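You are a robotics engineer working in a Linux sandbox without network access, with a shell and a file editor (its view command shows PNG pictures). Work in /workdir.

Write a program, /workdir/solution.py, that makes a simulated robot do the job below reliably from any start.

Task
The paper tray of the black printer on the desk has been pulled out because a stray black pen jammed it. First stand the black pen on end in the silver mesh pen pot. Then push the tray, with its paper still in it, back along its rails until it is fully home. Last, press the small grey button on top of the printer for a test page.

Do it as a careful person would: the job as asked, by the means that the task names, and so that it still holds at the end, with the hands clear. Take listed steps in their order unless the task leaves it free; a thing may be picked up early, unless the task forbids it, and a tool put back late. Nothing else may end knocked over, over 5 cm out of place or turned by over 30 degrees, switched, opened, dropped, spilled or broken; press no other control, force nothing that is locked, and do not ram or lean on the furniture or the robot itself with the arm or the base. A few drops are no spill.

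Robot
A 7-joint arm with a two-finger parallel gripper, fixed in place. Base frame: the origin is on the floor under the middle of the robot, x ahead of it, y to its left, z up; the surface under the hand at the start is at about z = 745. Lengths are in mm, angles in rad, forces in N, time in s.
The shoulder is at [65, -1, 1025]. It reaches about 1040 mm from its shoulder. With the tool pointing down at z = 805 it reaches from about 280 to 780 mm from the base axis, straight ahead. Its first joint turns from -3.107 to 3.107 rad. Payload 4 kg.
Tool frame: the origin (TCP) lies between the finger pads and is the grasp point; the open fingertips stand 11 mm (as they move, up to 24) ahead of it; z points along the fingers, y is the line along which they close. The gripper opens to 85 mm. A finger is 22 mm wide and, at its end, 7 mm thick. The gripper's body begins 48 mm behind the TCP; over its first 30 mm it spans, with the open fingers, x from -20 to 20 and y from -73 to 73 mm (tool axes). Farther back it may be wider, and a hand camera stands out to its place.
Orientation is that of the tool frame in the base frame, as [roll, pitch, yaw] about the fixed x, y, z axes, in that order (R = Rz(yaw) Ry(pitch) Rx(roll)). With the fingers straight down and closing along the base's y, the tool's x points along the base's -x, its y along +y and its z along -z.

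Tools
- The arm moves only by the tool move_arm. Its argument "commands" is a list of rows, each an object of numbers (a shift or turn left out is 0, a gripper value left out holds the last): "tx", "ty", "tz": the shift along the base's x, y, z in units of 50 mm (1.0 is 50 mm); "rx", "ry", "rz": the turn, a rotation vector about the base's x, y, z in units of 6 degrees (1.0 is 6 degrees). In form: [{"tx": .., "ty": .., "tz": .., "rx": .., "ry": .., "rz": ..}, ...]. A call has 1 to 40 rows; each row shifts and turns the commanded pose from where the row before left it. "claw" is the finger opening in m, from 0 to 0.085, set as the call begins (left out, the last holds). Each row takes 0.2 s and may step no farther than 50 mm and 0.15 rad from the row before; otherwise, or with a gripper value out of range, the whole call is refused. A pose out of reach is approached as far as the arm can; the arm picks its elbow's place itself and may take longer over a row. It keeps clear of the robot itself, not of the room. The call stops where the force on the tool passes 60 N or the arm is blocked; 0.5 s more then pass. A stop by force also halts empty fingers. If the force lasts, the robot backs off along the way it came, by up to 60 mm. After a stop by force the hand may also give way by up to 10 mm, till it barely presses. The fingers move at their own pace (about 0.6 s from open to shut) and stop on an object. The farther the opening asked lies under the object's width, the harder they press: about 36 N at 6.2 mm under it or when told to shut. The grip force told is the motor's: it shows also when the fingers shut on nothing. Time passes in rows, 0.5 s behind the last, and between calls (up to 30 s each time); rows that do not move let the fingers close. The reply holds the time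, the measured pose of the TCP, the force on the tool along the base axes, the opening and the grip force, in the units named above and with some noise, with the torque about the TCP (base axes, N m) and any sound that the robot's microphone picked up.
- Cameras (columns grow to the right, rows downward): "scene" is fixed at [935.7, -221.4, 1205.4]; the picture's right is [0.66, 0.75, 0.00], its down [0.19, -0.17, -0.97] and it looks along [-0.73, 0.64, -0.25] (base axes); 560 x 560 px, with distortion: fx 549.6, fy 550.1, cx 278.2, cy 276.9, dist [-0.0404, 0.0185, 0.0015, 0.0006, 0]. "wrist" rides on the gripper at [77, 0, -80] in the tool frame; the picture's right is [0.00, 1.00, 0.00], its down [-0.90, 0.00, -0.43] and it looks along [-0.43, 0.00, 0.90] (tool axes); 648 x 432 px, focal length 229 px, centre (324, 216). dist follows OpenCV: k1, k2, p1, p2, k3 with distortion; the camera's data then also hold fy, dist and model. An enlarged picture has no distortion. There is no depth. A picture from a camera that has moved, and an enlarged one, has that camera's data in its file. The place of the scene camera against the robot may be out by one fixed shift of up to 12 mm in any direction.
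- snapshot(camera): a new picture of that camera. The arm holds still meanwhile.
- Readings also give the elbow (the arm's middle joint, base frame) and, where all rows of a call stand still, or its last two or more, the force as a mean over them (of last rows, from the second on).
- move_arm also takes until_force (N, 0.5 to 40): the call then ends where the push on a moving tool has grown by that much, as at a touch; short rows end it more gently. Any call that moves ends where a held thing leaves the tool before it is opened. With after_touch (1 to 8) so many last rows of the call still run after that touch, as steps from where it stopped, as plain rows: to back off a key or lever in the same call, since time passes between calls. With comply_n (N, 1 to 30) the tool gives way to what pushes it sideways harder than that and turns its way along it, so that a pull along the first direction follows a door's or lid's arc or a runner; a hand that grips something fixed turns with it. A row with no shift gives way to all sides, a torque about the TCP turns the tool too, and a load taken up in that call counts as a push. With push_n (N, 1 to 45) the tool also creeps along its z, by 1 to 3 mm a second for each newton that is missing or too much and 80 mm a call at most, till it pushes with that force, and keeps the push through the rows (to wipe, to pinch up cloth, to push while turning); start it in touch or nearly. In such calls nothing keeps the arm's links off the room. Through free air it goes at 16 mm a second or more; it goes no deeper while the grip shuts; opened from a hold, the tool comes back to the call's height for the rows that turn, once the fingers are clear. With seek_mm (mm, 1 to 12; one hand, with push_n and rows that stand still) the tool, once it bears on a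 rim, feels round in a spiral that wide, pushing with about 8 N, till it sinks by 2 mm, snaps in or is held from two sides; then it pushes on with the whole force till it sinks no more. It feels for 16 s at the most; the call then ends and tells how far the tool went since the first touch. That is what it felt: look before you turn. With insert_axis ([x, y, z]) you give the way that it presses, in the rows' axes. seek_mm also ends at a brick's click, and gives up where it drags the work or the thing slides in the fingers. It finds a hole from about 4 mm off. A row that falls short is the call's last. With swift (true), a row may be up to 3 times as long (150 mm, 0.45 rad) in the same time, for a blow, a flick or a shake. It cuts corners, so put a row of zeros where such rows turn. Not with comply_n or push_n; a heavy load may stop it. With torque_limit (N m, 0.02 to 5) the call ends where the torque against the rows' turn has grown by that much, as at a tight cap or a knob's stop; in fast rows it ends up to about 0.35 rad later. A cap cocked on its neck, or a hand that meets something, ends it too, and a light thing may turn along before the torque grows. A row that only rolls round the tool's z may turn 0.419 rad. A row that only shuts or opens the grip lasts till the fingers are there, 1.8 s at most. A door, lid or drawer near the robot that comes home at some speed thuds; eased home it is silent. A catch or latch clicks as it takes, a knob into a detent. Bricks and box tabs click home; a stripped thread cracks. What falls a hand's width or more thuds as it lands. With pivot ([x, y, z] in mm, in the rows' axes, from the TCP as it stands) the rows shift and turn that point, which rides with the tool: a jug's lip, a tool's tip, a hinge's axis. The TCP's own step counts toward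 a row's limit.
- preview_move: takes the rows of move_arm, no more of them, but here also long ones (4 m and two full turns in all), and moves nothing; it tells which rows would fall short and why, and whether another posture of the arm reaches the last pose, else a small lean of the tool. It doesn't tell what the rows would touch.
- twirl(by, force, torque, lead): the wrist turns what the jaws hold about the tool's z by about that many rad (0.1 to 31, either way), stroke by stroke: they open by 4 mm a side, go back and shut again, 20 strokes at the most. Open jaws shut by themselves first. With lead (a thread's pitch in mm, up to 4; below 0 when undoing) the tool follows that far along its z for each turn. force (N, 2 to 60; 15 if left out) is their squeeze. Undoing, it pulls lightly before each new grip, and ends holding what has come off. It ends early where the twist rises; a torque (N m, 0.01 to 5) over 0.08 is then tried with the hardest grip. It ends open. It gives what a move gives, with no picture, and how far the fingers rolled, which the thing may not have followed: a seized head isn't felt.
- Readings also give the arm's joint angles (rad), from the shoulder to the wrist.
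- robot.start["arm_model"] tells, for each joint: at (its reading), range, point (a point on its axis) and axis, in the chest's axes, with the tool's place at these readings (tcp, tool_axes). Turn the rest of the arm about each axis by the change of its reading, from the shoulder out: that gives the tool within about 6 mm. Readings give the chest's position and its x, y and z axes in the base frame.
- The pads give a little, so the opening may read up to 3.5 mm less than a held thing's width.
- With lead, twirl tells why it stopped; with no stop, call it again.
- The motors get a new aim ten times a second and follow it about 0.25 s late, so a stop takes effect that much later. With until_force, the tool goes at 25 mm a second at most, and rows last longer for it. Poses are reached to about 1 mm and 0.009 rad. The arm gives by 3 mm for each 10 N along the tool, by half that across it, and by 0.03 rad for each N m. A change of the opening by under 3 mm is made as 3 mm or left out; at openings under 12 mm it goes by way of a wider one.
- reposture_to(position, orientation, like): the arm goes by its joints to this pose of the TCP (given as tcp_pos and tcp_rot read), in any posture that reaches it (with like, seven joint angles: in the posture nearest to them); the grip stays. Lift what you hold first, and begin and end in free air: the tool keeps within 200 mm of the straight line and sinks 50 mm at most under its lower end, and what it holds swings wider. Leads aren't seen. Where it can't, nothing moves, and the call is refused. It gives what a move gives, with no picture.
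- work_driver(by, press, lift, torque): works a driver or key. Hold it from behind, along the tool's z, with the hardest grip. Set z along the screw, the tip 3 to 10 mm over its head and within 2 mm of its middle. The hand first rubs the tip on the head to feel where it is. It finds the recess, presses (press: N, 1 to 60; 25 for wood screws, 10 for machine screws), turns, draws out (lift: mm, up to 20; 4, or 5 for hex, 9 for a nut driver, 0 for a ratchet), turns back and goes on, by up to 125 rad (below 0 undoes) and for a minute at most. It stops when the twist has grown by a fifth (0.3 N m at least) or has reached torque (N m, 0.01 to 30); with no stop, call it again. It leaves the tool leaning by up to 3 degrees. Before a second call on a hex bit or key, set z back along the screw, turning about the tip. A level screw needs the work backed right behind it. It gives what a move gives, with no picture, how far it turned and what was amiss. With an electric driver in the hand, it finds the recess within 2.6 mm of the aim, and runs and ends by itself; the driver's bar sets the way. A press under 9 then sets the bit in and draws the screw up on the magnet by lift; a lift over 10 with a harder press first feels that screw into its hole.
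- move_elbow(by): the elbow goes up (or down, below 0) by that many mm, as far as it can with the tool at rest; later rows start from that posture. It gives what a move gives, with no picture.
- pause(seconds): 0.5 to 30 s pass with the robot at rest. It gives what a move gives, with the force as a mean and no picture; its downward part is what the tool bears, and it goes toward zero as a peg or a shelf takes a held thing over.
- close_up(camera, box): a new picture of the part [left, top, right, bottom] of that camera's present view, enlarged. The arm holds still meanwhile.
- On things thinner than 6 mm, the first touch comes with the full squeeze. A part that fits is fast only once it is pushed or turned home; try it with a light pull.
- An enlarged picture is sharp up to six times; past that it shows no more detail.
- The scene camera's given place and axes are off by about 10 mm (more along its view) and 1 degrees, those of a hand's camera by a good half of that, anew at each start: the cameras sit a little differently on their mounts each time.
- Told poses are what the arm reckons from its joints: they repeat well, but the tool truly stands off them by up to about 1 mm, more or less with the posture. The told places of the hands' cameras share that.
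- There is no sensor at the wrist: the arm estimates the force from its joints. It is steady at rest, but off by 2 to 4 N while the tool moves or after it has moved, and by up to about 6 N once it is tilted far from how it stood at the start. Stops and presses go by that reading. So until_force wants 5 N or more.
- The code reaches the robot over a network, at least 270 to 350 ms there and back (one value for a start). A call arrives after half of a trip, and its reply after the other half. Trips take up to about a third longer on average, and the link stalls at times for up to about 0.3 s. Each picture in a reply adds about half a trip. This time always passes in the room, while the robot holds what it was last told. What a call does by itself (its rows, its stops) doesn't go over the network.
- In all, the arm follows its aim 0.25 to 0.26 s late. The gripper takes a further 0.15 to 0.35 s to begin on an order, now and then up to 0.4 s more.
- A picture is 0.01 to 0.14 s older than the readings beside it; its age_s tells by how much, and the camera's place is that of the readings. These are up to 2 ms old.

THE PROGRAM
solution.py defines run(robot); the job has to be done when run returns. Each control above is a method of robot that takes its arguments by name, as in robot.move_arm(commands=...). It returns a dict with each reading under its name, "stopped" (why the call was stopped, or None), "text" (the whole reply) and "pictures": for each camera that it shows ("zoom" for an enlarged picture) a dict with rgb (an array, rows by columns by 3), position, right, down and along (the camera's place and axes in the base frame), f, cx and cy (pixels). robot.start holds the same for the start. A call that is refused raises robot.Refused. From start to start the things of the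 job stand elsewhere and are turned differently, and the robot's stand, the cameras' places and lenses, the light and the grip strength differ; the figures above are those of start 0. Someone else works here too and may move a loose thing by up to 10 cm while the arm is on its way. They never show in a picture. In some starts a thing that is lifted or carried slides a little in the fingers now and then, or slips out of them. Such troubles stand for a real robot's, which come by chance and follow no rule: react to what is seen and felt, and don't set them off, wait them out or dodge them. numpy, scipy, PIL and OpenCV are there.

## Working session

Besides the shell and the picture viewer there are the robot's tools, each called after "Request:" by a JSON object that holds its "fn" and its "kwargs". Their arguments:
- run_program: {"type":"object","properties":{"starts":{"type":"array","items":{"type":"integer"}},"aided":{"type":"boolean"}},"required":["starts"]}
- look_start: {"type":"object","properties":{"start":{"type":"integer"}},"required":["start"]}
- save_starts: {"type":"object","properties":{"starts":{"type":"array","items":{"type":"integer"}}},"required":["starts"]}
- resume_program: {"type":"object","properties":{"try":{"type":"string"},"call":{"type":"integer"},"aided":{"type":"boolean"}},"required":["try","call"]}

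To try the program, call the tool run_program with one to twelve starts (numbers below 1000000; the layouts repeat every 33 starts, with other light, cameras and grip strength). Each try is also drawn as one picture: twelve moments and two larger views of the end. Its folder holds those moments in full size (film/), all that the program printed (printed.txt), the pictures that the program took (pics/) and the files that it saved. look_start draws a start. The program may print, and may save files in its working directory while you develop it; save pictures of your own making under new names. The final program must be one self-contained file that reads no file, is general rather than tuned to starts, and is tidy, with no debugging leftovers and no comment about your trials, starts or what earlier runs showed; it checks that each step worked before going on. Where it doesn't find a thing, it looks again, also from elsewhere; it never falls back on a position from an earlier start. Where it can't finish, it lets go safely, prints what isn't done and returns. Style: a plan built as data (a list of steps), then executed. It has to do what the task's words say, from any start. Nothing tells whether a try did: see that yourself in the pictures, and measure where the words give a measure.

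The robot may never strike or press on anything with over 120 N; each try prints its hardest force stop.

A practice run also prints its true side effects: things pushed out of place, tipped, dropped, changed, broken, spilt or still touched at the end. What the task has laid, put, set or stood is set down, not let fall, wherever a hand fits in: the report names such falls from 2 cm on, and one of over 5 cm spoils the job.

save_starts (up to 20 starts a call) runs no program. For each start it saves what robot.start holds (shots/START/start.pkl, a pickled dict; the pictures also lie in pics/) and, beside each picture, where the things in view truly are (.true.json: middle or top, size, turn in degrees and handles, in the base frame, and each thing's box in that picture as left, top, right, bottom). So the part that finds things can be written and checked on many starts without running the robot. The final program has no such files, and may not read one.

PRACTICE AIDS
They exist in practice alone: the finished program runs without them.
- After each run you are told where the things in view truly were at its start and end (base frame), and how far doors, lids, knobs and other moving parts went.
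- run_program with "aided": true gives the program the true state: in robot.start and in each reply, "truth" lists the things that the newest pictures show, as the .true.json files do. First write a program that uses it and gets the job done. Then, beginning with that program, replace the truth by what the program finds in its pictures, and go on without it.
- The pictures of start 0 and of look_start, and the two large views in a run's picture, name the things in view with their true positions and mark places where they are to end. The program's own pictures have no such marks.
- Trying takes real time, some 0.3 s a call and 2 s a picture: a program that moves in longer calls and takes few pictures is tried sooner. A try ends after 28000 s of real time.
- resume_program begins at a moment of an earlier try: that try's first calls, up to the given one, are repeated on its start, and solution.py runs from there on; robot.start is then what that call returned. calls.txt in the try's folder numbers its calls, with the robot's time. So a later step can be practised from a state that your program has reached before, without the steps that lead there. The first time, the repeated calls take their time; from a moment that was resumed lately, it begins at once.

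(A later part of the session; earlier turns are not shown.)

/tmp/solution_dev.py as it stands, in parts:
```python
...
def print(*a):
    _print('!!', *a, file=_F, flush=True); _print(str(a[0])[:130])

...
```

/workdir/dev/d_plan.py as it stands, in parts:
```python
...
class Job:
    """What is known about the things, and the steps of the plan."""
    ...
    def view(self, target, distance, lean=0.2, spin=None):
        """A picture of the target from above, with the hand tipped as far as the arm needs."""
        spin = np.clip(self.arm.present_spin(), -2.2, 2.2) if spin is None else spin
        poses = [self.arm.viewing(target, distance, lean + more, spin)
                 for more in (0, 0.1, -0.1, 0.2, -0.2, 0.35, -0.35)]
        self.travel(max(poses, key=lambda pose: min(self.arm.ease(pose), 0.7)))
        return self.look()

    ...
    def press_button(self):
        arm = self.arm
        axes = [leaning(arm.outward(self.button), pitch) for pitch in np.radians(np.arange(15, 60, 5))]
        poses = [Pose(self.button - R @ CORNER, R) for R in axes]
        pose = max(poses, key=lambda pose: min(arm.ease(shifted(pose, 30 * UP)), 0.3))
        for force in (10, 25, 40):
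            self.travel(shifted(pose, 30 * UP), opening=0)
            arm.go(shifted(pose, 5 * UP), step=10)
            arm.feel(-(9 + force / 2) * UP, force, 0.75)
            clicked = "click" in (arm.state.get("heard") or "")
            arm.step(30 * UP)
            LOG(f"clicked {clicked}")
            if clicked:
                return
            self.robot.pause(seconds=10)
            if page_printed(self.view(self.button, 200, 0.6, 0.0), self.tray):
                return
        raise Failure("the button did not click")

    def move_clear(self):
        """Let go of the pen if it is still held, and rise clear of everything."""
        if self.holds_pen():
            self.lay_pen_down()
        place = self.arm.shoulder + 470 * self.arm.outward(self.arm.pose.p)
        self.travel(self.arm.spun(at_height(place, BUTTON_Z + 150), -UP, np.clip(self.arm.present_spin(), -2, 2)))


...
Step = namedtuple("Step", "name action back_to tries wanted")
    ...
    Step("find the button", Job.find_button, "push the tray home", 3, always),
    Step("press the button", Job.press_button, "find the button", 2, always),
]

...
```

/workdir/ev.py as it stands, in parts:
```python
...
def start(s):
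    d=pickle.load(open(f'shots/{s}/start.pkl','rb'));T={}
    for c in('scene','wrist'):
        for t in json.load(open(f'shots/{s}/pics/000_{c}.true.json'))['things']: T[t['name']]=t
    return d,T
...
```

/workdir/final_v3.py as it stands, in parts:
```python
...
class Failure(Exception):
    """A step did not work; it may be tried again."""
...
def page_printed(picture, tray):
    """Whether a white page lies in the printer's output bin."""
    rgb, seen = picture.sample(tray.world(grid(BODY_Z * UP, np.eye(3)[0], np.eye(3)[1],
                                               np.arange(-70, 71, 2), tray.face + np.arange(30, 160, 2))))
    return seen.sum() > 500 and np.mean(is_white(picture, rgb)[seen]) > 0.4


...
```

View /workdir/ends_043_044.png

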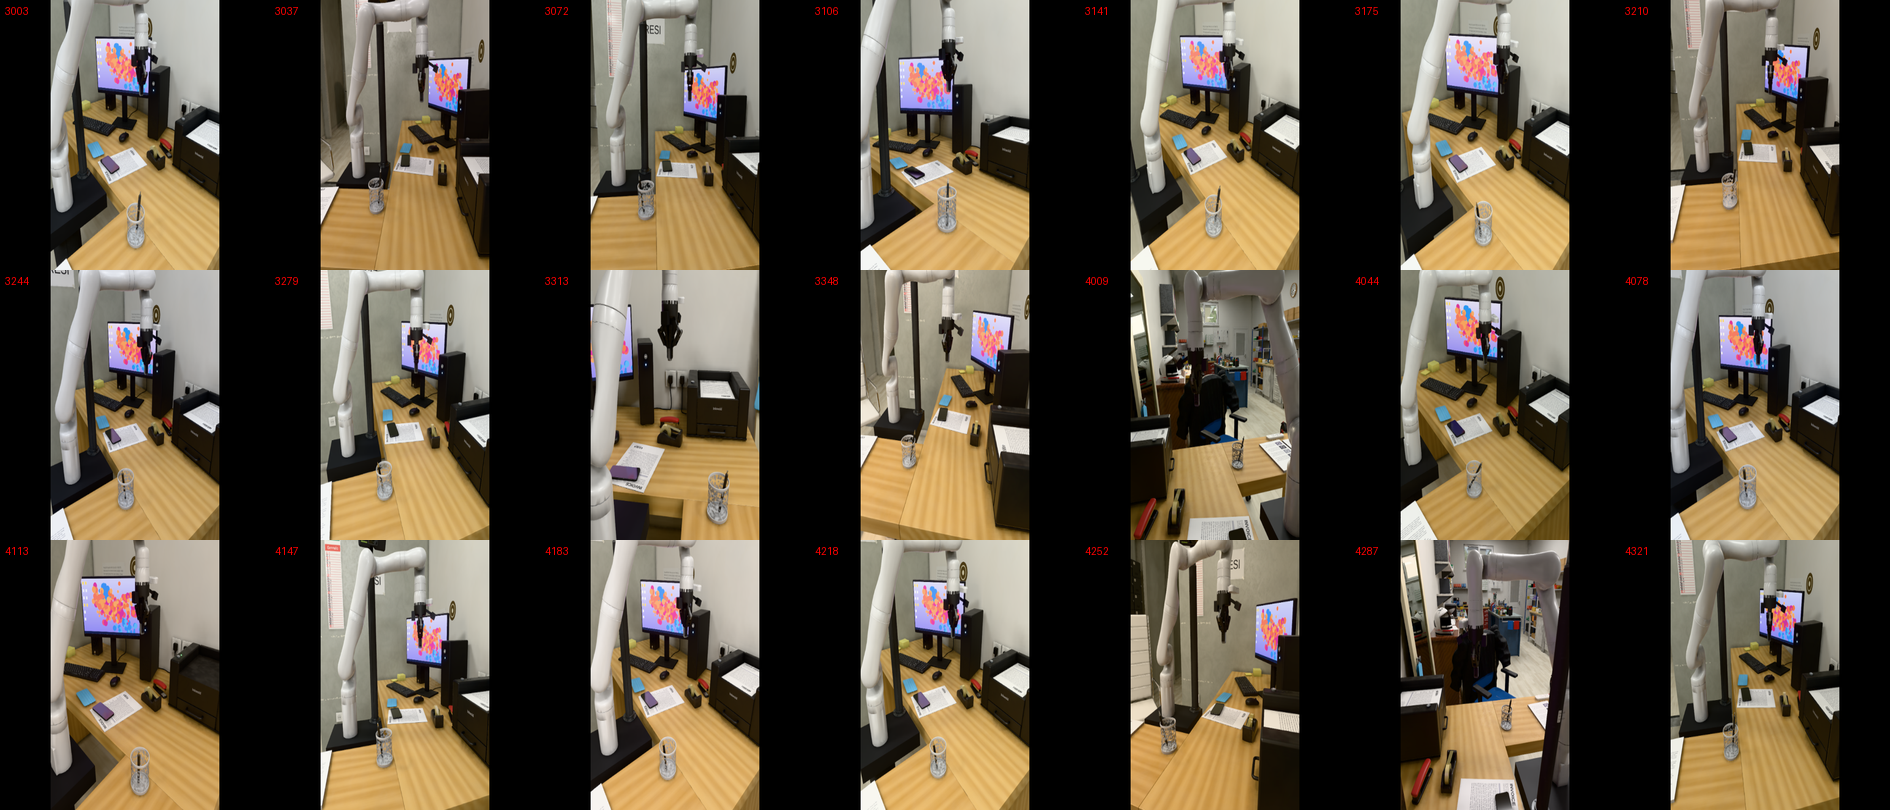

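View /workdir/runs/044_start4078/film.png

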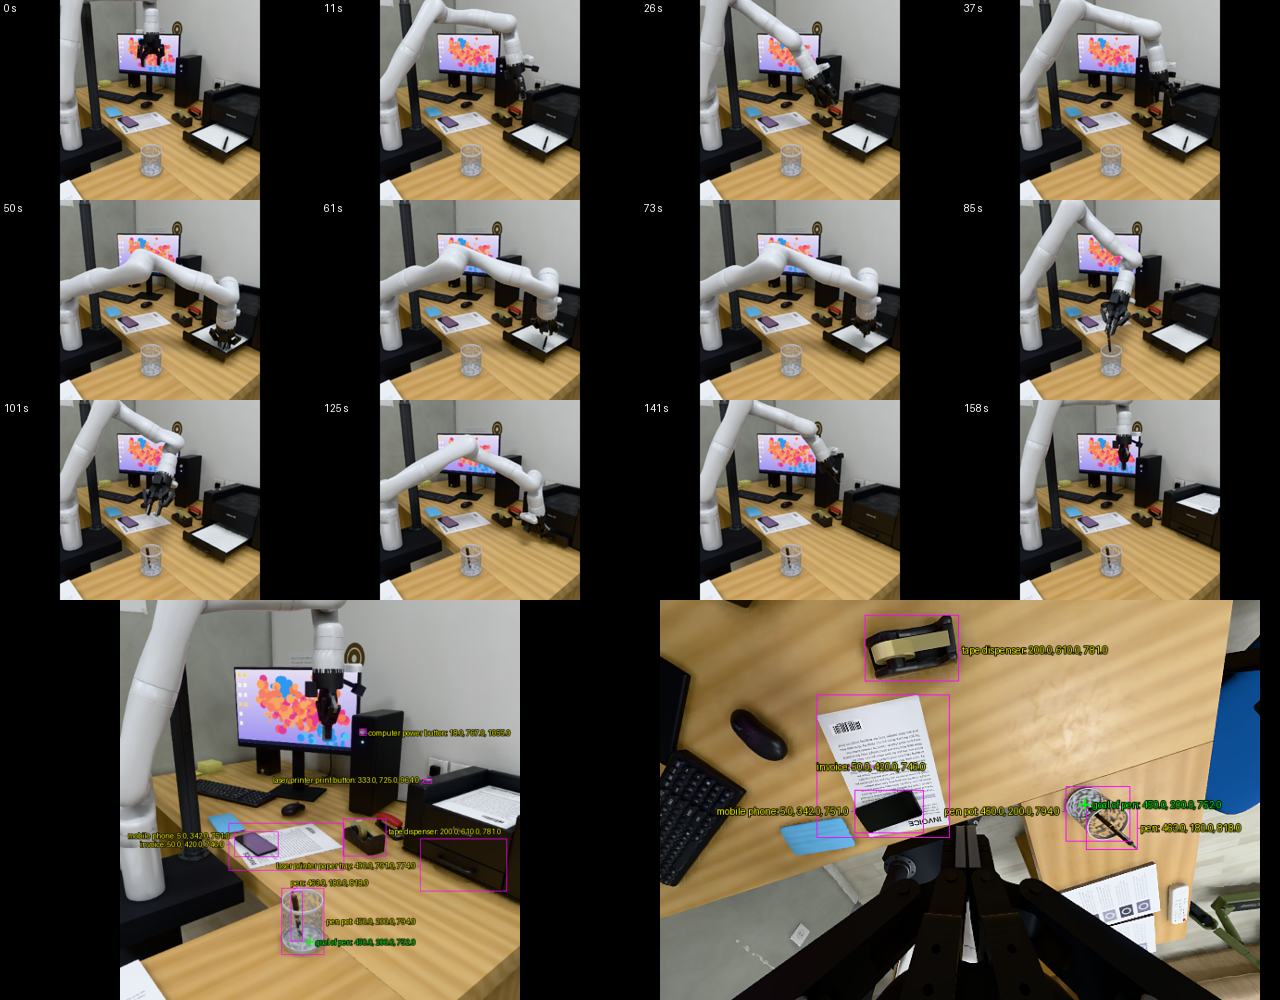

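```bash
cd /workdir && for s in 044_start4078 044_start4113 044_start4183 043_start3003; do echo "== $s"; tail -14 runs/$s/calls.txt | awk '{printf "%s %s %s; ", $1,$2,substr($4,1,4)} END {print ""}'; ls runs/$s/film | tail -2; done; ls runs/044_start4078/pics/*.png | tail -3
```

```text
== 044_start4078
63 132.7 move; 64 134.2 move; 65 134.5 prev; 66 141.3 move; 67 142.3 move; 68 142.6 snap; 69 143.2 prev; 70 145.2 move; 71 146.7 move; 72 151.3 move; 73 152.8 move; 74 153.8 move; 75 154.2 prev; 76 157.4 move; 
10_141s.png
11_158s.png
== 044_start4113
63 138.8 move; 64 140.2 move; 65 140.5 prev; 66 147.3 move; 67 148.2 move; 68 148.5 snap; 69 149.0 prev; 70 151.2 move; 71 152.6 move; 72 157.1 move; 73 158.5 move; 74 159.5 move; 75 159.8 prev; 76 162.9 move; 
10_147s.png
11_163s.png
== 044_start4183
51 107.7 move; 52 114.0 move; 53 115.5 move; 54 115.8 prev; 55 122.8 move; 56 123.2 snap; 57 123.7 prev; 58 126.0 move; 59 127.5 move; 60 132.1 move; 61 133.5 move; 62 134.5 move; 63 134.9 prev; 64 137.9 move; 
10_123s.png
11_138s.png
== 043_start3003
66 145.8 move; 67 147.3 move; 68 147.7 prev; 69 154.6 move; 70 155.6 move; 71 156.0 snap; 72 156.6 prev; 73 158.8 move; 74 160.3 move; 75 165.0 move; 76 166.4 move; 77 167.5 move; 78 167.8 prev; 79 171.1 move; 
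10_155s.png
11_171s.png
runs/044_start4078/pics/062_wrist.png
runs/044_start4078/pics/073_wrist.png
runs/044_start4078/pics/088_wrist.png
```

View /workdir/runs/044_start4113/film.png

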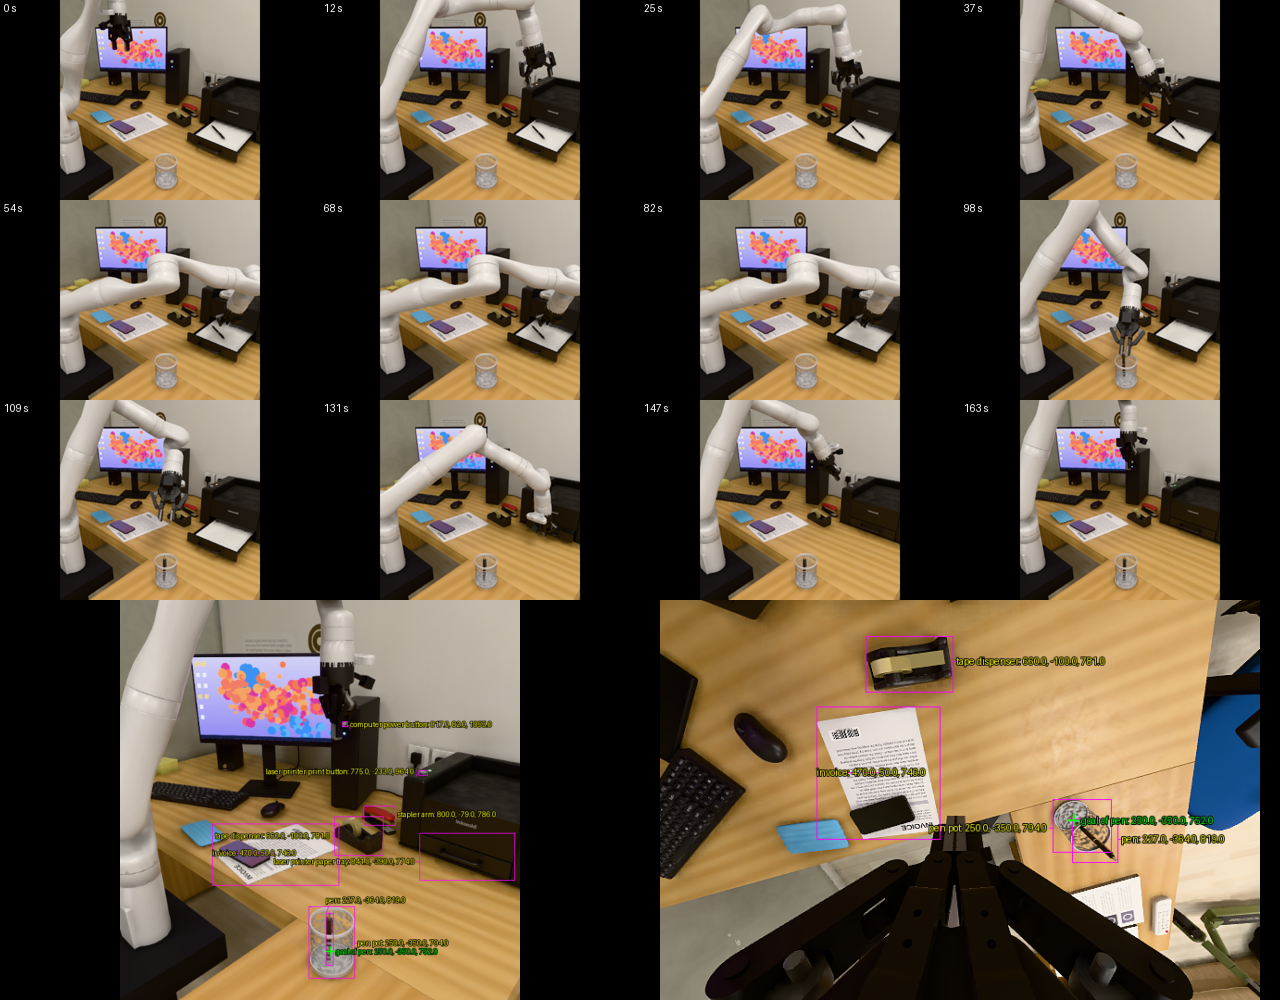

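```bash
cd /workdir && cat > solution.py <<'EOF'
def run(robot):
    print(robot.start["time"], robot.start.get("heard"))
    for k in range(6):
        r = robot.snapshot(camera="scene")
        print("snap", r["time"] if "time" in r else None, r.get("heard"))
        r = robot.pause(seconds=0.5 if k < 3 else 3)
        print("pause", r["time"], r.get("heard"))
EOF
grep -h "heard" runs/040_*/log.txt | head -5; grep -h -A12 "== press the button" runs/040_start1035/log.txt | cut -c1-220; ls dev; cat build.py
```

```text
  t=180.1 n=19 {'until_force': 10} p=[283.6, 723.7, 990.3] F=[0.6, -0.3, 5.7] w=0.0 g=21.9 q=[1.12, 0.88, -0.43, 0.83, 0.41, 1.05, -0.18] ez=1295 {'heard': 'click'}
  t=168.8 n=19 {'until_force': 10} p=[231.8, 725.9, 990.0] F=[-2.2, -1.0, 4.6] w=0.0 g=13.2 q=[1.25, 0.9, -0.26, 0.71, 0.23, 1.19, -0.09] ez=1288 {'heard': 'click'}
  t=153.2 n=19 {'until_force': 10} p=[231.9, 725.1, 989.8] F=[-0.4, -0.5, 6.4] w=0.0 g=25.7 q=[1.32, 0.88, -0.04, 0.73, 0.04, 1.18, -0.02] ez=1293 {'heard': 'click'}
  t=171.6 n=19 {'until_force': 10} p=[284.1, 725.0, 990.6] F=[-0.2, 0.1, 6.1] w=0.0 g=11.5 q=[1.19, 0.95, -0.3, 0.62, 0.27, 1.24, -0.09] ez=1271 {'heard': 'click'}
  t=151.3 n=19 {'until_force': 10} p=[232.6, 724.9, 990.2] F=[0.4, -0.9, 4.2] w=0.0 g=31.1 q=[1.33, 0.88, -0.02, 0.73, 0.02, 1.18, -0.01] ez=1293 {'heard': 'click'}
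# == press the button {'lamp': 0.0}
# way 865.0 0 dip 0 room 23 
  t=173.8 n=6 {'claw': 0.0} p=[282.9, 724.9, 1024.7] F=[0.8, 0.7, -0.2] w=0.0 g=26.0 q=[1.14, 0.87, -0.41, 0.72, 0.37, 1.16, -0.15] ez=1298 
  t=175.4 n=3 {} p=[284.1, 724.1, 998.5] F=[0.6, 1.2, -0.1] w=0.0 g=26.0 q=[1.13, 0.87, -0.4, 0.8, 0.38, 1.08, -0.16] ez=1296 
  t=180.1 n=19 {'until_force': 10} p=[283.6, 723.7, 990.3] F=[0.6, -0.3, 5.7] w=0.0 g=21.9 q=[1.12, 0.88, -0.43, 0.83, 0.41, 1.05, -0.18] ez=1295 {'heard': 'click'}
  t=181.5 n=3 {} p=[283.2, 723.9, 1016.1] F=[0.2, -0.1, 0.6] w=0.0 g=26.2 q=[1.13, 0.87, -0.43, 0.76, 0.4, 1.13, -0.16] ez=1298 
  t=182.5 n=1 {} p=[283.9, 723.3, 1020.4] F=[0.2, 0.2, -0.1] w=0.0 g=25.3 q=[1.13, 0.87, -0.44, 0.74, 0.4, 1.14, -0.16] ez=1298 
# clicked True 
# way 865.0 0 dip 0 room 23 
  t=185.9 n=11 {} p=[198.8, 449.5, 1118.0] F=[0.0, 0.3, 1.2] w=0.0 g=25.9 q=[0.98, 0.42, -0.5, 1.14, 0.2, 1.62, -0.16] ez=1410 
!! The job is done.
a_base.py
aided.py
b_vision.py
c_vision.py
d_plan.py
log.py
x_blk.py
x_lift.py
x_mast.py
x_model.py
x_rel.py
x_resume.py
x_slip.py
x_slot.py
x_trap.py
import sys,re
src=''.join(open('dev/'+f).read() for f in('a_base.py','b_vision.py','c_vision.py','d_plan.py'))
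if sys.argv[1:]==['final']:
    src=''.join(l for l in src.splitlines(True) if not re.match(r'\s*(LOG|DBG|KEEP)\(',l))
    src=re.sub(r'\n{4,}','\n\n\n',src)
    src=re.sub(r'(?<!\n)\n\n(# -{20,}|Pen = namedtuple)',r'\n\n\n\1',src)
else: src+=open('dev/log.py').read()+''.join(open(f).read() for f in sys.argv[1:])
open('solution.py','w').write(src)
```

Request:
{"fn": "resume_program", "kwargs": {"try": "044_start4113", "call": 76, "aided": true}}

```text
start 4113: the program ran to its end; ended at 181 s after 12 calls; force stops 0; side effects: none; picture: runs/045_start4113/film.png
truly, at the start (base frame, mm): pen middle [640.0, -360.0, 787.0], turned 54.0 degrees; pen pot middle [250.0, -350.0, 794.0], turned 0.0 degrees; laser printer paper tray middle [621.0, -390.0, 774.0], slid to 220.0 (shut 0.0, open 246.0); laser printer print button middle [775.0, -233.0, 964.0], slid to -0.0 (shut 0.0, open 3.0); mobile phone middle [392.0, 95.0, 751.0], turned 0.0 degrees
truly, at the end (base frame, mm): pen middle [227.0, -364.0, 819.0], turned 43.0 degrees; pen pot middle [250.0, -350.0, 794.0], turned 0.0 degrees; laser printer paper tray middle [841.0, -390.0, 774.0], slid to 0.0 (shut 0.0, open 246.0); laser printer print button middle [775.0, -233.0, 964.0], slid to -0.0 (shut 0.0, open 3.0); tape dispenser middle [660.0, -100.0, 781.0], turned 80.0 degrees; computer power button middle [817.0, 82.0, 1055.0], slid to -0.0 (shut 0.0, open 3.0); invoice middle [470.0, 50.0, 746.0], turned 80.0 degrees; stapler arm middle [800.0, -79.0, 786.0], turned to -0.0 degrees (shut 0.0, open 9.0)
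truly, parts that move: laser printer paper tray slides from 0 (shut) to 246 (open) mm: 220 at the start, -0 to 220 on the way, 0 at the end; laser printer print button slides from 0 (shut) to 3 (open) mm: -0 at the start, -0 to 3 on the way, -0 at the end; stapler arm turns from 0 (shut) to 9 (open) degrees: -0 at the start, -0 to -0 on the way, -0 at the end; computer power button slides from 0 (shut) to 3 (open) mm: -0 at the start, -0 to -0 on the way, -0 at the end
162.9 None
snap None None
pause 164.7 None
snap None None
pause 166.4 None
snap None None
pause 168.1 None
snap None None
pause 172.3 None
snap None None
pause 176.5 None
snap None None
pause 180.7 None
```

```bash
cd /workdir && cp final_v3.py solution.py && ls runs/045_start4113/pics/*scene.png && python - <<'EOF'
from PIL import Image, ImageDraw
import glob
fs=sorted(glob.glob('runs/045_start4113/pics/*scene.png'))[-7:]
sheet=Image.new('RGB',(7*240,260))
for i,f in enumerate(fs):
    im=Image.open(f).convert('RGB').crop((360,180,560,397)).resize((240,260))
    ImageDraw.Draw(im).text((5,5),f.split('/')[-1],fill=(255,0,0))
    sheet.paste(im,(i*240,0))
sheet.save('page_4113.png')
EOF
```

```text
runs/045_start4113/pics/099_scene.png
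runs/045_start4113/pics/101_scene.png
runs/045_start4113/pics/103_scene.png
runs/045_start4113/pics/105_scene.png
runs/045_start4113/pics/107_scene.png
runs/045_start4113/pics/109_scene.png
```

View /workdir/page_4113.png

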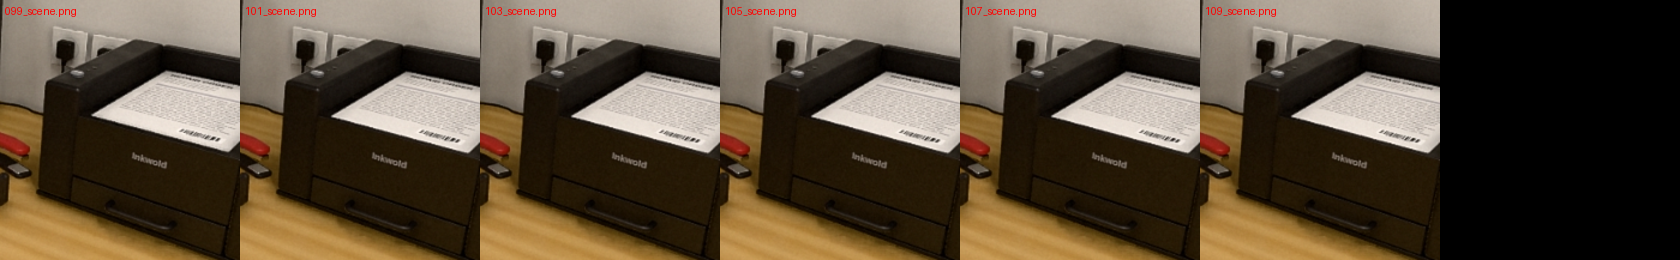

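```bash
cd /workdir && grep -n -A24 "def press_button" dev/d_plan.py && python - <<'EOF'
p='dev/d_plan.py'; s=open(p).read()
a=s.index("            if clicked:\n"); b=s.index("    def move_clear(self):")
s=s[:a]+'''            if clicked or self.page_comes_out():
                return
        raise Failure("the button did not click")

    def page_comes_out(self):
        """Whether a page arrives in the output bin within a short wait."""
        for _ in range(3):
            self.robot.pause(seconds=6)
            if page_printed(self.view(self.button, 200, 0.6, 0.0), self.tray):
                return True
        return False

    def await_page(self):
        if not self.page_comes_out():
            raise Failure("no page is in sight")

'''+s[b:]
old='''    Step("press the button", Job.press_button, "find the button", 2, always),
'''
assert old in s
s=s.replace(old,old+'''    Step("see the test page come out", Job.await_page, "see the test page come out", 2, always),
''')
open(p,'w').write(s)
EOF
python build.py final && python -m py_compile solution.py && awk 'length>120' solution.py | wc -l; grep -nE 'LOG|DBG|KEEP|truth|open\(|pickle|imwrite' solution.py; diff final_v3.py solution.py; cp solution.py final_v4.py
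```

```text
498:    def press_button(self):
499-        arm = self.arm
500-        axes = [leaning(arm.outward(self.button), pitch) for pitch in np.radians(np.arange(15, 60, 5))]
501-        poses = [Pose(self.button - R @ CORNER, R) for R in axes]
502-        pose = max(poses, key=lambda pose: min(arm.ease(shifted(pose, 30 * UP)), 0.3))
503-        for force in (10, 25, 40):
504-            self.travel(shifted(pose, 30 * UP), opening=0)
505-            arm.go(shifted(pose, 5 * UP), step=10)
506-            arm.feel(-(9 + force / 2) * UP, force, 0.75)
507-            clicked = "click" in (arm.state.get("heard") or "")
508-            arm.step(30 * UP)
509-            LOG(f"clicked {clicked}")
510-            if clicked:
511-                return
512-            self.robot.pause(seconds=10)
513-            if page_printed(self.view(self.button, 200, 0.6, 0.0), self.tray):
514-                return
515-        raise Failure("the button did not click")
516-
517-    def move_clear(self):
518-        """Let go of the pen if it is still held, and rise clear of everything."""
519-        if self.holds_pen():
520-            self.lay_pen_down()
521-        place = self.arm.shoulder + 470 * self.arm.outward(self.arm.pose.p)
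522-        self.travel(self.arm.spun(at_height(place, BUTTON_Z + 150), -UP, np.clip(self.arm.present_spin(), -2, 2)))
0
1213,1216c1213
<             if clicked:
<                 return
<             self.robot.pause(seconds=10)
<             if page_printed(self.view(self.button, 200, 0.6, 0.0), self.tray):
---
>             if clicked or self.page_comes_out():
1219a1217,1228
>     def page_comes_out(self):
>         """Whether a page arrives in the output bin within a short wait."""
>         for _ in range(3):
>             self.robot.pause(seconds=6)
>             if page_printed(self.view(self.button, 200, 0.6, 0.0), self.tray):
>                 return True
>         return False
> 
>     def await_page(self):
>         if not self.page_comes_out():
>             raise Failure("no page is in sight")
> 
1258a1268
>     Step("see the test page come out", Job.await_page, "see the test page come out", 2, always),
```

Request:
{"fn": "run_program", "kwargs": {"starts": [5037,5075,5082,5118,5154,5190,5226,5262,5298,5333,5369,5410], "aided": false}}

```text
start 5037: the program ran to its end; ended at 184 s after 82 calls; force stops 0; side effects: none; picture: runs/046_start5037/film.png
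truly, at the start (base frame, mm): pen middle [640.0, -360.0, 787.0], turned 54.0 degrees; pen pot middle [250.0, -350.0, 794.0], turned 0.0 degrees; laser printer paper tray middle [621.0, -390.0, 774.0], slid to 220.0 (shut 0.0, open 246.0); laser printer print button middle [775.0, -233.0, 964.0], slid to -0.0 (shut 0.0, open 3.0); mobile phone middle [392.0, 95.0, 751.0], turned 0.0 degrees
truly, at the end (base frame, mm): pen middle [256.0, -345.0, 808.0], turned 168.0 degrees; pen pot middle [250.0, -350.0, 794.0], turned 0.0 degrees; laser printer paper tray middle [841.0, -390.0, 774.0], slid to 0.0 (shut 0.0, open 246.0); laser printer print button middle [775.0, -233.0, 964.0], slid to -0.0 (shut 0.0, open 3.0); tape dispenser middle [660.0, -100.0, 781.0], turned 80.0 degrees; invoice middle [470.0, 50.0, 746.0], turned 80.0 degrees; stapler arm middle [800.0, -79.0, 786.0], turned to -0.0 degrees (shut 0.0, open 9.0)
truly, parts that move: laser printer paper tray slides from 0 (shut) to 246 (open) mm: 220 at the start, -0 to 220 on the way, 0 at the end; laser printer print button slides from 0 (shut) to 3 (open) mm: -0 at the start, -0 to 3 on the way, -0 at the end; stapler arm turns from 0 (shut) to 9 (open) degrees: -0 at the start, -0 to -0 on the way, -0 at the end
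Could not stand the pen on the pot's floor: the arm stopped in row 10: the held thing left the tool.
Could not carry the pen to the pot: the pen is not held as it was grasped.
The job is done.

start 5075: the program ran to its end; ended at 213 s after 94 calls; force stops 0; side effects: none; picture: runs/046_start5075/film.png
truly, at the start (base frame, mm): pen middle [597.0, -411.0, 787.0], turned -100.0 degrees; pen pot middle [200.0, -350.0, 794.0], turned 0.0 degrees; laser printer paper tray middle [571.0, -390.0, 774.0], slid to 220.0 (shut 0.0, open 246.0); laser printer print button middle [725.0, -233.0, 964.0], slid to -0.0 (shut 0.0, open 3.0); tape dispenser middle [610.0, -100.0, 781.0], turned 80.0 degrees; invoice middle [420.0, 50.0, 746.0], turned 80.0 degrees; mobile phone middle [342.0, 95.0, 751.0], turned 0.0 degrees
truly, at the end (base frame, mm): pen middle [176.0, -360.0, 818.0], turned -158.0 degrees; pen pot middle [200.0, -350.0, 794.0], turned 0.0 degrees; laser printer paper tray middle [791.0, -390.0, 774.0], slid to 0.0 (shut 0.0, open 246.0); laser printer print button middle [725.0, -233.0, 964.0], slid to -0.0 (shut 0.0, open 3.0); tape dispenser middle [610.0, -100.0, 781.0], turned 80.0 degrees; stapler arm middle [750.0, -79.0, 786.0], turned to -0.0 degrees (shut 0.0, open 9.0); invoice middle [420.0, 50.0, 746.0], turned 80.0 degrees
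truly, parts that move: laser printer paper tray slides from 0 (shut) to 246 (open) mm: 220 at the start, -0 to 220 on the way, 0 at the end; laser printer print button slides from 0 (shut) to 3 (open) mm: -0 at the start, -0 to 3 on the way, -0 at the end; stapler arm turns from 0 (shut) to 9 (open) degrees: -0 at the start, -0 to -0 on the way, -0 at the end
Could not pick up the pen: the pen had to be freed first.
The job is done.

start 5082: the program ran to its end; ended at 150 s after 69 calls; force stops 0; side effects: none; picture: runs/046_start5082/film.png
truly, at the start (base frame, mm): pen middle [455.0, 566.0, 787.0], turned -11.0 degrees; pen pot middle [450.0, 200.0, 794.0], turned 90.0 degrees; laser printer paper tray middle [490.0, 571.0, 774.0], slid to 220.0 (shut 0.0, open 246.0); laser printer print button middle [333.0, 725.0, 964.0], slid to -0.0 (shut 0.0, open 3.0); mobile phone middle [5.0, 342.0, 751.0], turned 90.0 degrees; invoice middle [50.0, 420.0, 746.0], turned 170.0 degrees; computer power button middle [18.0, 767.0, 1055.0], slid to -0.0 (shut 0.0, open 3.0)
truly, at the end (base frame, mm): pen middle [437.0, 222.0, 818.0], turned -51.0 degrees; pen pot middle [450.0, 200.0, 794.0], turned 90.0 degrees; laser printer paper tray middle [490.0, 791.0, 774.0], slid to 0.0 (shut 0.0, open 246.0); laser printer print button middle [333.0, 725.0, 964.0], slid to -0.0 (shut 0.0, open 3.0); computer power button middle [18.0, 767.0, 1055.0], slid to -0.0 (shut 0.0, open 3.0); tape dispenser middle [200.0, 610.0, 781.0], turned 170.0 degrees; invoice middle [50.0, 420.0, 746.0], turned 170.0 degrees; mobile phone middle [5.0, 342.0, 751.0], turned 90.0 degrees
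truly, parts that move: laser printer paper tray slides from 0 (shut) to 246 (open) mm: 220 at the start, -0 to 220 on the way, 0 at the end; laser printer print button slides from 0 (shut) to 3 (open) mm: -0 at the start, -0 to 3 on the way, -0 at the end; computer power button slides from 0 (shut) to 3 (open) mm: -0 at the start, -0 to -0 on the way, -0 at the end; stapler arm turns from 0 (shut) to 9 (open) degrees: -0 at the start, -0 to -0 on the way, -0 at the end
The job is done.

start 5118: the program ran to its end; ended at 170 s after 82 calls; force stops 0; side effects: none; picture: runs/046_start5118/film.png
truly, at the start (base frame, mm): pen middle [360.0, 592.0, 787.0], turned -79.0 degrees; pen pot middle [350.0, 200.0, 794.0], turned 90.0 degrees; laser printer paper tray middle [390.0, 571.0, 774.0], slid to 220.0 (shut 0.0, open 246.0); laser printer print button middle [233.0, 725.0, 964.0], slid to -0.0 (shut 0.0, open 3.0)
truly, at the end (base frame, mm): pen middle [366.0, 176.0, 820.0], turned -52.0 degrees; pen pot middle [350.0, 199.0, 794.0], turned 90.0 degrees; laser printer paper tray middle [390.0, 791.0, 774.0], slid to 0.0 (shut 0.0, open 246.0); laser printer print button middle [233.0, 725.0, 964.0], slid to -0.0 (shut 0.0, open 3.0); tape dispenser middle [100.0, 610.0, 781.0], turned 170.0 degrees; computer power button middle [-82.0, 767.0, 1055.0], slid to -0.0 (shut 0.0, open 3.0); invoice middle [-50.0, 420.0, 746.0], turned 170.0 degrees
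truly, parts that move: laser printer paper tray slides from 0 (shut) to 246 (open) mm: 220 at the start, -0 to 220 on the way, 0 at the end; laser printer print button slides from 0 (shut) to 3 (open) mm: -0 at the start, -0 to 3 on the way, -0 at the end; stapler arm turns from 0 (shut) to 9 (open) degrees: -0 at the start, -0 to -0 on the way, -0 at the end; computer power button slides from 0 (shut) to 3 (open) mm: -0 at the start, -0 to -0 on the way, -0 at the end
Could not pick up the pen: the arm stopped in row 7: the held thing left the tool.
The job is done.

start 5154: the program ran to its end; ended at 256 s after 125 calls; force stops 0; side effects: none; picture: runs/046_start5154/film.png
truly, at the start (base frame, mm): pen middle [536.0, -404.0, 787.0], turned -50.0 degrees; pen pot middle [200.0, -400.0, 794.0], turned 0.0 degrees; laser printer paper tray middle [571.0, -440.0, 774.0], slid to 220.0 (shut 0.0, open 246.0); laser printer print button middle [725.0, -283.0, 964.0], slid to -0.0 (shut 0.0, open 3.0); mobile phone middle [342.0, 45.0, 751.0], turned 0.0 degrees; computer power button middle [767.0, 32.0, 1055.0], slid to -0.0 (shut 0.0, open 3.0); invoice middle [420.0, 0.0, 746.0], turned 80.0 degrees
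truly, at the end (base frame, mm): pen middle [223.0, -404.0, 818.0], turned 170.0 degrees; pen pot middle [200.0, -400.0, 794.0], turned 0.0 degrees; laser printer paper tray middle [791.0, -440.0, 774.0], slid to 0.0 (shut 0.0, open 246.0); laser printer print button middle [725.0, -283.0, 964.0], slid to -0.0 (shut 0.0, open 3.0); computer power button middle [767.0, 32.0, 1055.0], slid to -0.0 (shut 0.0, open 3.0); tape dispenser middle [610.0, -150.0, 781.0], turned 80.0 degrees; invoice middle [420.0, 0.0, 746.0], turned 80.0 degrees; stapler arm middle [750.0, -129.0, 786.0], turned to -0.0 degrees (shut 0.0, open 9.0)
truly, parts that move: laser printer paper tray slides from 0 (shut) to 246 (open) mm: 220 at the start, -0 to 220 on the way, 0 at the end; laser printer print button slides from 0 (shut) to 3 (open) mm: -0 at the start, -0 to 3 on the way, -0 at the end; computer power button slides from 0 (shut) to 3 (open) mm: -0 at the start, -0 to -0 on the way, -0 at the end; stapler arm turns from 0 (shut) to 9 (open) degrees: -0 at the start, -0 to -0 on the way, -0 at the end
Could not find the tray: the arm could not reach its goal.
Could not stand the pen on the pot's floor: the pen did not reach the pot's floor.
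Could not carry the pen to the pot: the pen is not held as it was grasped.
Could not pick up the pen: the arm stopped in row 7: the held thing left the tool.
The job is done.

start 5190: the program ran to its end; ended at 178 s after 83 calls; force stops 0; side effects: none; picture: runs/046_start5190/film.png
truly, at the start (base frame, mm): pen middle [428.0, 494.0, 787.0], turned -164.0 degrees; pen pot middle [350.0, 200.0, 794.0], turned 90.0 degrees; laser printer paper tray middle [390.0, 571.0, 774.0], slid to 220.0 (shut 0.0, open 246.0); laser printer print button middle [233.0, 725.0, 964.0], slid to -0.0 (shut 0.0, open 3.0)
truly, at the end (base frame, mm): pen middle [349.0, 196.0, 808.0], turned 91.0 degrees; pen pot middle [350.0, 200.0, 794.0], turned 90.0 degrees; laser printer paper tray middle [390.0, 791.0, 774.0], slid to 0.0 (shut 0.0, open 246.0); laser printer print button middle [233.0, 725.0, 964.0], slid to -0.0 (shut 0.0, open 3.0); tape dispenser middle [100.0, 610.0, 781.0], turned 170.0 degrees; computer power button middle [-82.0, 767.0, 1055.0], slid to -0.0 (shut 0.0, open 3.0); invoice middle [-50.0, 420.0, 746.0], turned 170.0 degrees
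truly, parts that move: laser printer paper tray slides from 0 (shut) to 246 (open) mm: 220 at the start, -0 to 220 on the way, 0 at the end; laser printer print button slides from 0 (shut) to 3 (open) mm: -0 at the start, -0 to 3 on the way, -0 at the end; stapler arm turns from 0 (shut) to 9 (open) degrees: -0 at the start, -0 to -0 on the way, -0 at the end; computer power button slides from 0 (shut) to 3 (open) mm: -0 at the start, -0 to -0 on the way, -0 at the end
The job is done.

start 5226: the program ran to its end; ended at 301 s after 136 calls; force stops 0; side effects: none; picture: runs/046_start5226/film.png
truly, at the start (base frame, mm): pen middle [447.0, 517.0, 787.0], turned -40.0 degrees; pen pot middle [400.0, 200.0, 794.0], turned 90.0 degrees; laser printer paper tray middle [440.0, 571.0, 774.0], slid to 220.0 (shut 0.0, open 246.0); laser printer print button middle [283.0, 725.0, 964.0], slid to -0.0 (shut 0.0, open 3.0)
truly, at the end (base frame, mm): pen middle [392.0, 225.0, 819.0], turned -70.0 degrees; pen pot middle [400.0, 201.0, 794.0], turned 90.0 degrees; laser printer paper tray middle [440.0, 791.0, 774.0], slid to 0.0 (shut 0.0, open 246.0); laser printer print button middle [283.0, 725.0, 964.0], slid to -0.0 (shut 0.0, open 3.0); tape dispenser middle [150.0, 610.0, 781.0], turned 170.0 degrees; computer power button middle [-32.0, 767.0, 1055.0], slid to -0.0 (shut 0.0, open 3.0); invoice middle [0.0, 420.0, 746.0], turned 170.0 degrees
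truly, parts that move: laser printer paper tray slides from 0 (shut) to 246 (open) mm: 220 at the start, -0 to 232.5 on the way, 0 at the end; laser printer print button slides from 0 (shut) to 3 (open) mm: -0 at the start, -0 to 3 on the way, -0 at the end; stapler arm turns from 0 (shut) to 9 (open) degrees: -0 at the start, -0 to -0 on the way, -0 at the end; computer power button slides from 0 (shut) to 3 (open) mm: -0 at the start, -0 to -0 on the way, -0 at the end
Could not carry the pen to the pot: the pen is not held as it was grasped.
Could not pick up the pen: the fingers missed the pen.
Could not pick up the pen: the pen had to be freed first.
The job is done.

start 5262: the program ran to its end; ended at 145 s after 69 calls; force stops 0; side effects: none; picture: runs/046_start5262/film.png
truly, at the start (base frame, mm): pen middle [465.0, 584.0, 787.0], turned -128.0 degrees; pen pot middle [400.0, 250.0, 794.0], turned 90.0 degrees; laser printer paper tray middle [440.0, 621.0, 774.0], slid to 220.0 (shut 0.0, open 246.0); laser printer print button middle [283.0, 775.0, 964.0], slid to -0.0 (shut 0.0, open 3.0); price list middle [425.0, -125.0, 750.0], turned 95.0 degrees
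truly, at the end (base frame, mm): pen middle [398.0, 275.0, 818.0], turned 105.0 degrees; pen pot middle [400.0, 250.0, 794.0], turned 90.0 degrees; laser printer paper tray middle [440.0, 841.0, 774.0], slid to 0.0 (shut 0.0, open 246.0); laser printer print button middle [283.0, 775.0, 964.0], slid to -0.0 (shut 0.0, open 3.0); tape dispenser middle [150.0, 660.0, 781.0], turned 170.0 degrees; invoice middle [0.0, 470.0, 746.0], turned 170.0 degrees; computer power button middle [-32.0, 817.0, 1055.0], slid to -0.0 (shut 0.0, open 3.0); mobile phone middle [-45.0, 392.0, 751.0], turned 90.0 degrees
truly, parts that move: laser printer paper tray slides from 0 (shut) to 246 (open) mm: 220 at the start, -0 to 220 on the way, 0 at the end; laser printer print button slides from 0 (shut) to 3 (open) mm: -0 at the start, -0 to 3 on the way, -0 at the end; stapler arm turns from 0 (shut) to 9 (open) degrees: -0 at the start, -0 to -0 on the way, -0 at the end; computer power button slides from 0 (shut) to 3 (open) mm: -0 at the start, -0 to -0 on the way, -0 at the end
The job is done.

start 5298: the program ran to its end; ended at 220 s after 99 calls; force stops 0; side effects: none; picture: runs/046_start5298/film.png
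truly, at the start (base frame, mm): pen middle [688.0, -440.0, 787.0], turned -122.0 degrees; pen pot middle [250.0, -400.0, 794.0], turned 0.0 degrees; laser printer paper tray middle [621.0, -440.0, 774.0], slid to 220.0 (shut 0.0, open 246.0); laser printer print button middle [775.0, -283.0, 964.0], slid to -0.0 (shut 0.0, open 3.0); mobile phone middle [392.0, 45.0, 751.0], turned 0.0 degrees; invoice middle [470.0, 0.0, 746.0], turned 80.0 degrees
truly, at the end (base frame, mm): pen middle [254.0, -399.0, 808.0], turned -169.0 degrees; pen pot middle [250.0, -400.0, 794.0], turned 0.0 degrees; laser printer paper tray middle [841.0, -440.0, 774.0], slid to 0.0 (shut 0.0, open 246.0); laser printer print button middle [775.0, -283.0, 964.0], slid to -0.0 (shut 0.0, open 3.0); computer power button middle [817.0, 32.0, 1055.0], slid to -0.0 (shut 0.0, open 3.0); tape dispenser middle [660.0, -150.0, 781.0], turned 80.0 degrees; invoice middle [470.0, 0.0, 746.0], turned 80.0 degrees; mobile phone middle [392.0, 45.0, 751.0], turned 0.0 degrees
truly, parts that move: laser printer paper tray slides from 0 (shut) to 246 (open) mm: 220 at the start, -0 to 220.2 on the way, 0 at the end; laser printer print button slides from 0 (shut) to 3 (open) mm: -0 at the start, -0 to 3 on the way, -0 at the end; stapler arm turns from 0 (shut) to 9 (open) degrees: -0 at the start, -0 to -0 on the way, -0 at the end; computer power button slides from 0 (shut) to 3 (open) mm: -0 at the start, -0 to -0 on the way, -0 at the end
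Could not pick up the pen: the pen had to be freed first.
Could not pick up the pen: the pen had to be freed first.
The job is done.

start 5333: the program ran to its end; ended at 142 s after 66 calls; force stops 0; side effects: none; picture: runs/046_start5333/film.png
truly, at the start (base frame, mm): pen middle [550.0, -468.0, 787.0], turned 101.0 degrees; pen pot middle [200.0, -400.0, 794.0], turned 0.0 degrees; laser printer paper tray middle [571.0, -440.0, 774.0], slid to 220.0 (shut 0.0, open 246.0); laser printer print button middle [725.0, -283.0, 964.0], slid to -0.0 (shut 0.0, open 3.0); price list middle [-175.0, -425.0, 750.0], turned 5.0 degrees
truly, at the end (base frame, mm): pen middle [226.0, -397.0, 819.0], turned 7.0 degrees; pen pot middle [200.0, -400.0, 794.0], turned 0.0 degrees; laser printer paper tray middle [791.0, -440.0, 774.0], slid to 0.0 (shut 0.0, open 246.0); laser printer print button middle [725.0, -283.0, 964.0], slid to -0.0 (shut 0.0, open 3.0); tape dispenser middle [610.0, -150.0, 781.0], turned 80.0 degrees; invoice middle [420.0, 0.0, 746.0], turned 80.0 degrees; stapler arm middle [750.0, -129.0, 786.0], turned to -0.0 degrees (shut 0.0, open 9.0)
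truly, parts that move: laser printer paper tray slides from 0 (shut) to 246 (open) mm: 220 at the start, -0 to 220 on the way, 0 at the end; laser printer print button slides from 0 (shut) to 3 (open) mm: -0 at the start, -0 to 3 on the way, -0 at the end; stapler arm turns from 0 (shut) to 9 (open) degrees: -0 at the start, -0 to -0 on the way, -0 at the end
The job is done.

start 5369: the program ran to its end; ended at 189 s after 85 calls; force stops 0; side effects: none; picture: runs/046_start5369/film.png
truly, at the start (base frame, mm): pen middle [318.0, 620.0, 787.0], turned -66.0 degrees; pen pot middle [350.0, 250.0, 794.0], turned 90.0 degrees; laser printer paper tray middle [390.0, 621.0, 774.0], slid to 220.0 (shut 0.0, open 246.0); laser printer print button middle [233.0, 775.0, 964.0], slid to -0.0 (shut 0.0, open 3.0)
truly, at the end (base frame, mm): pen middle [371.0, 235.0, 819.0], turned -41.0 degrees; pen pot middle [350.0, 250.0, 794.0], turned 90.0 degrees; laser printer paper tray middle [390.0, 841.0, 774.0], slid to 0.0 (shut 0.0, open 246.0); laser printer print button middle [233.0, 775.0, 964.0], slid to -0.0 (shut 0.0, open 3.0); tape dispenser middle [100.0, 660.0, 781.0], turned 170.0 degrees; invoice middle [-50.0, 470.0, 746.0], turned 170.0 degrees; computer power button middle [-82.0, 817.0, 1055.0], slid to -0.0 (shut 0.0, open 3.0)
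truly, parts that move: laser printer paper tray slides from 0 (shut) to 246 (open) mm: 220 at the start, -0 to 220 on the way, 0 at the end; laser printer print button slides from 0 (shut) to 3 (open) mm: -0 at the start, -0 to 3 on the way, -0 at the end; stapler arm turns from 0 (shut) to 9 (open) degrees: -0 at the start, -0 to -0 on the way, -0 at the end; computer power button slides from 0 (shut) to 3 (open) mm: -0 at the start, -0 to -0 on the way, -0 at the end
Could not pick up the pen: the fingers missed the pen.
The job is done.

start 5410: the program ran to its end; ended at 410 s after 199 calls; force stops 0; side effects: none; picture: runs/046_start5410/film.png
truly, at the start (base frame, mm): pen middle [389.0, 534.0, 787.0], turned -45.0 degrees; pen pot middle [350.0, 200.0, 794.0], turned 90.0 degrees; laser printer paper tray middle [390.0, 571.0, 774.0], slid to 220.0 (shut 0.0, open 246.0); laser printer print button middle [233.0, 725.0, 964.0], slid to -0.0 (shut 0.0, open 3.0)
truly, at the end (base frame, mm): pen middle [364.0, 178.0, 819.0], turned -58.0 degrees; pen pot middle [350.0, 200.0, 794.0], turned 90.0 degrees; laser printer paper tray middle [390.0, 791.0, 774.0], slid to 0.0 (shut 0.0, open 246.0); laser printer print button middle [233.0, 725.0, 964.0], slid to -0.0 (shut 0.0, open 3.0); tape dispenser middle [100.0, 610.0, 781.0], turned 170.0 degrees; computer power button middle [-82.0, 767.0, 1055.0], slid to -0.0 (shut 0.0, open 3.0); invoice middle [-50.0, 420.0, 746.0], turned 170.0 degrees
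truly, parts that move: laser printer paper tray slides from 0 (shut) to 246 (open) mm: 220 at the start, -0 to 220 on the way, 0 at the end; laser printer print button slides from 0 (shut) to 3 (open) mm: -0 at the start, -0 to 3 on the way, -0 at the end; stapler arm turns from 0 (shut) to 9 (open) degrees: -0 at the start, -0 to -0 on the way, -0 at the end; computer power button slides from 0 (shut) to 3 (open) mm: -0 at the start, -0 to -0 on the way, -0 at the end
Could not carry the pen to the pot: the arm stopped in row 27: the held thing left the tool.
Could not pick up the pen: the pen has moved.
Could not carry the pen to the pot: the arm stopped in row 18: the held thing left the tool.
Could not carry the pen to the pot: the arm stopped in row 37: the held thing left the tool.
Could not carry the pen to the pot: the arm stopped in row 7: the held thing left the tool.
Could not carry the pen to the pot: the arm stopped in row 22: the held thing left the tool.
The job is done.
```

```bash
cd /workdir && cmp solution.py final_v4.py && cmp solution.py runs/046_start5410/solution.py && echo "solution.py is the tested build" && python - <<'EOF'
from PIL import Image, ImageDraw
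import glob
fs=sorted(glob.glob('runs/046_*/film.png'))
sheet=Image.new('RGB',(4*400,3*400))
for i,f in enumerate(fs):
    im=Image.open(sorted(glob.glob(f.replace('film.png','film/*.png')))[-1]).convert('RGB')
    w,h=im.size; im=im.crop(((w-h)//2,0,(w+h)//2,h)).resize((400,400),Image.LANCZOS)
    d=ImageDraw.Draw(im); d.rectangle((0,0,40,16),fill='white'); d.text((5,3),f.split('start')[1][:4],fill=(255,0,0))
    sheet.paste(im,((i%4)*400,(i//4)*400))
sheet.save('ends_046.png')
EOF
for s in 5037 5154 5226; do echo "== $s"; sed -n '1,12p' runs/046_start$s/calls.txt | awk '{printf "%s %s %s; ", $1,$2,substr($4,1,4)} END {print ""}'; done
```

```text
solution.py is the tested build
== 5037
1 17.3 repo; 2 17.7 prev; 3 26.5 move; 4 29.7 move; 5 30.7 move; 6 31.1 snap; 7 31.6 prev; 8 33.4 move; 9 33.7 snap; 10 34.2 prev; 11 38.9 move; 12 39.2 snap; 
== 5154
1 1.4 repo; 2 1.8 prev; 3 6.4 move; 4 7.5 move; 5 15.6 repo; 6 15.9 prev; 7 17.8 move; 8 18.1 snap; 9 18.7 prev; 10 20.4 move; 11 20.7 snap; 12 21.3 prev; 
== 5226
1 0.5 prev; 2 4.6 move; 3 4.9 snap; 4 5.5 prev; 5 7.2 move; 6 7.6 snap; 7 8.2 prev; 8 12.8 move; 9 13.2 snap; 10 13.8 prev; 11 18.2 move; 12 18.6 snap; 
```

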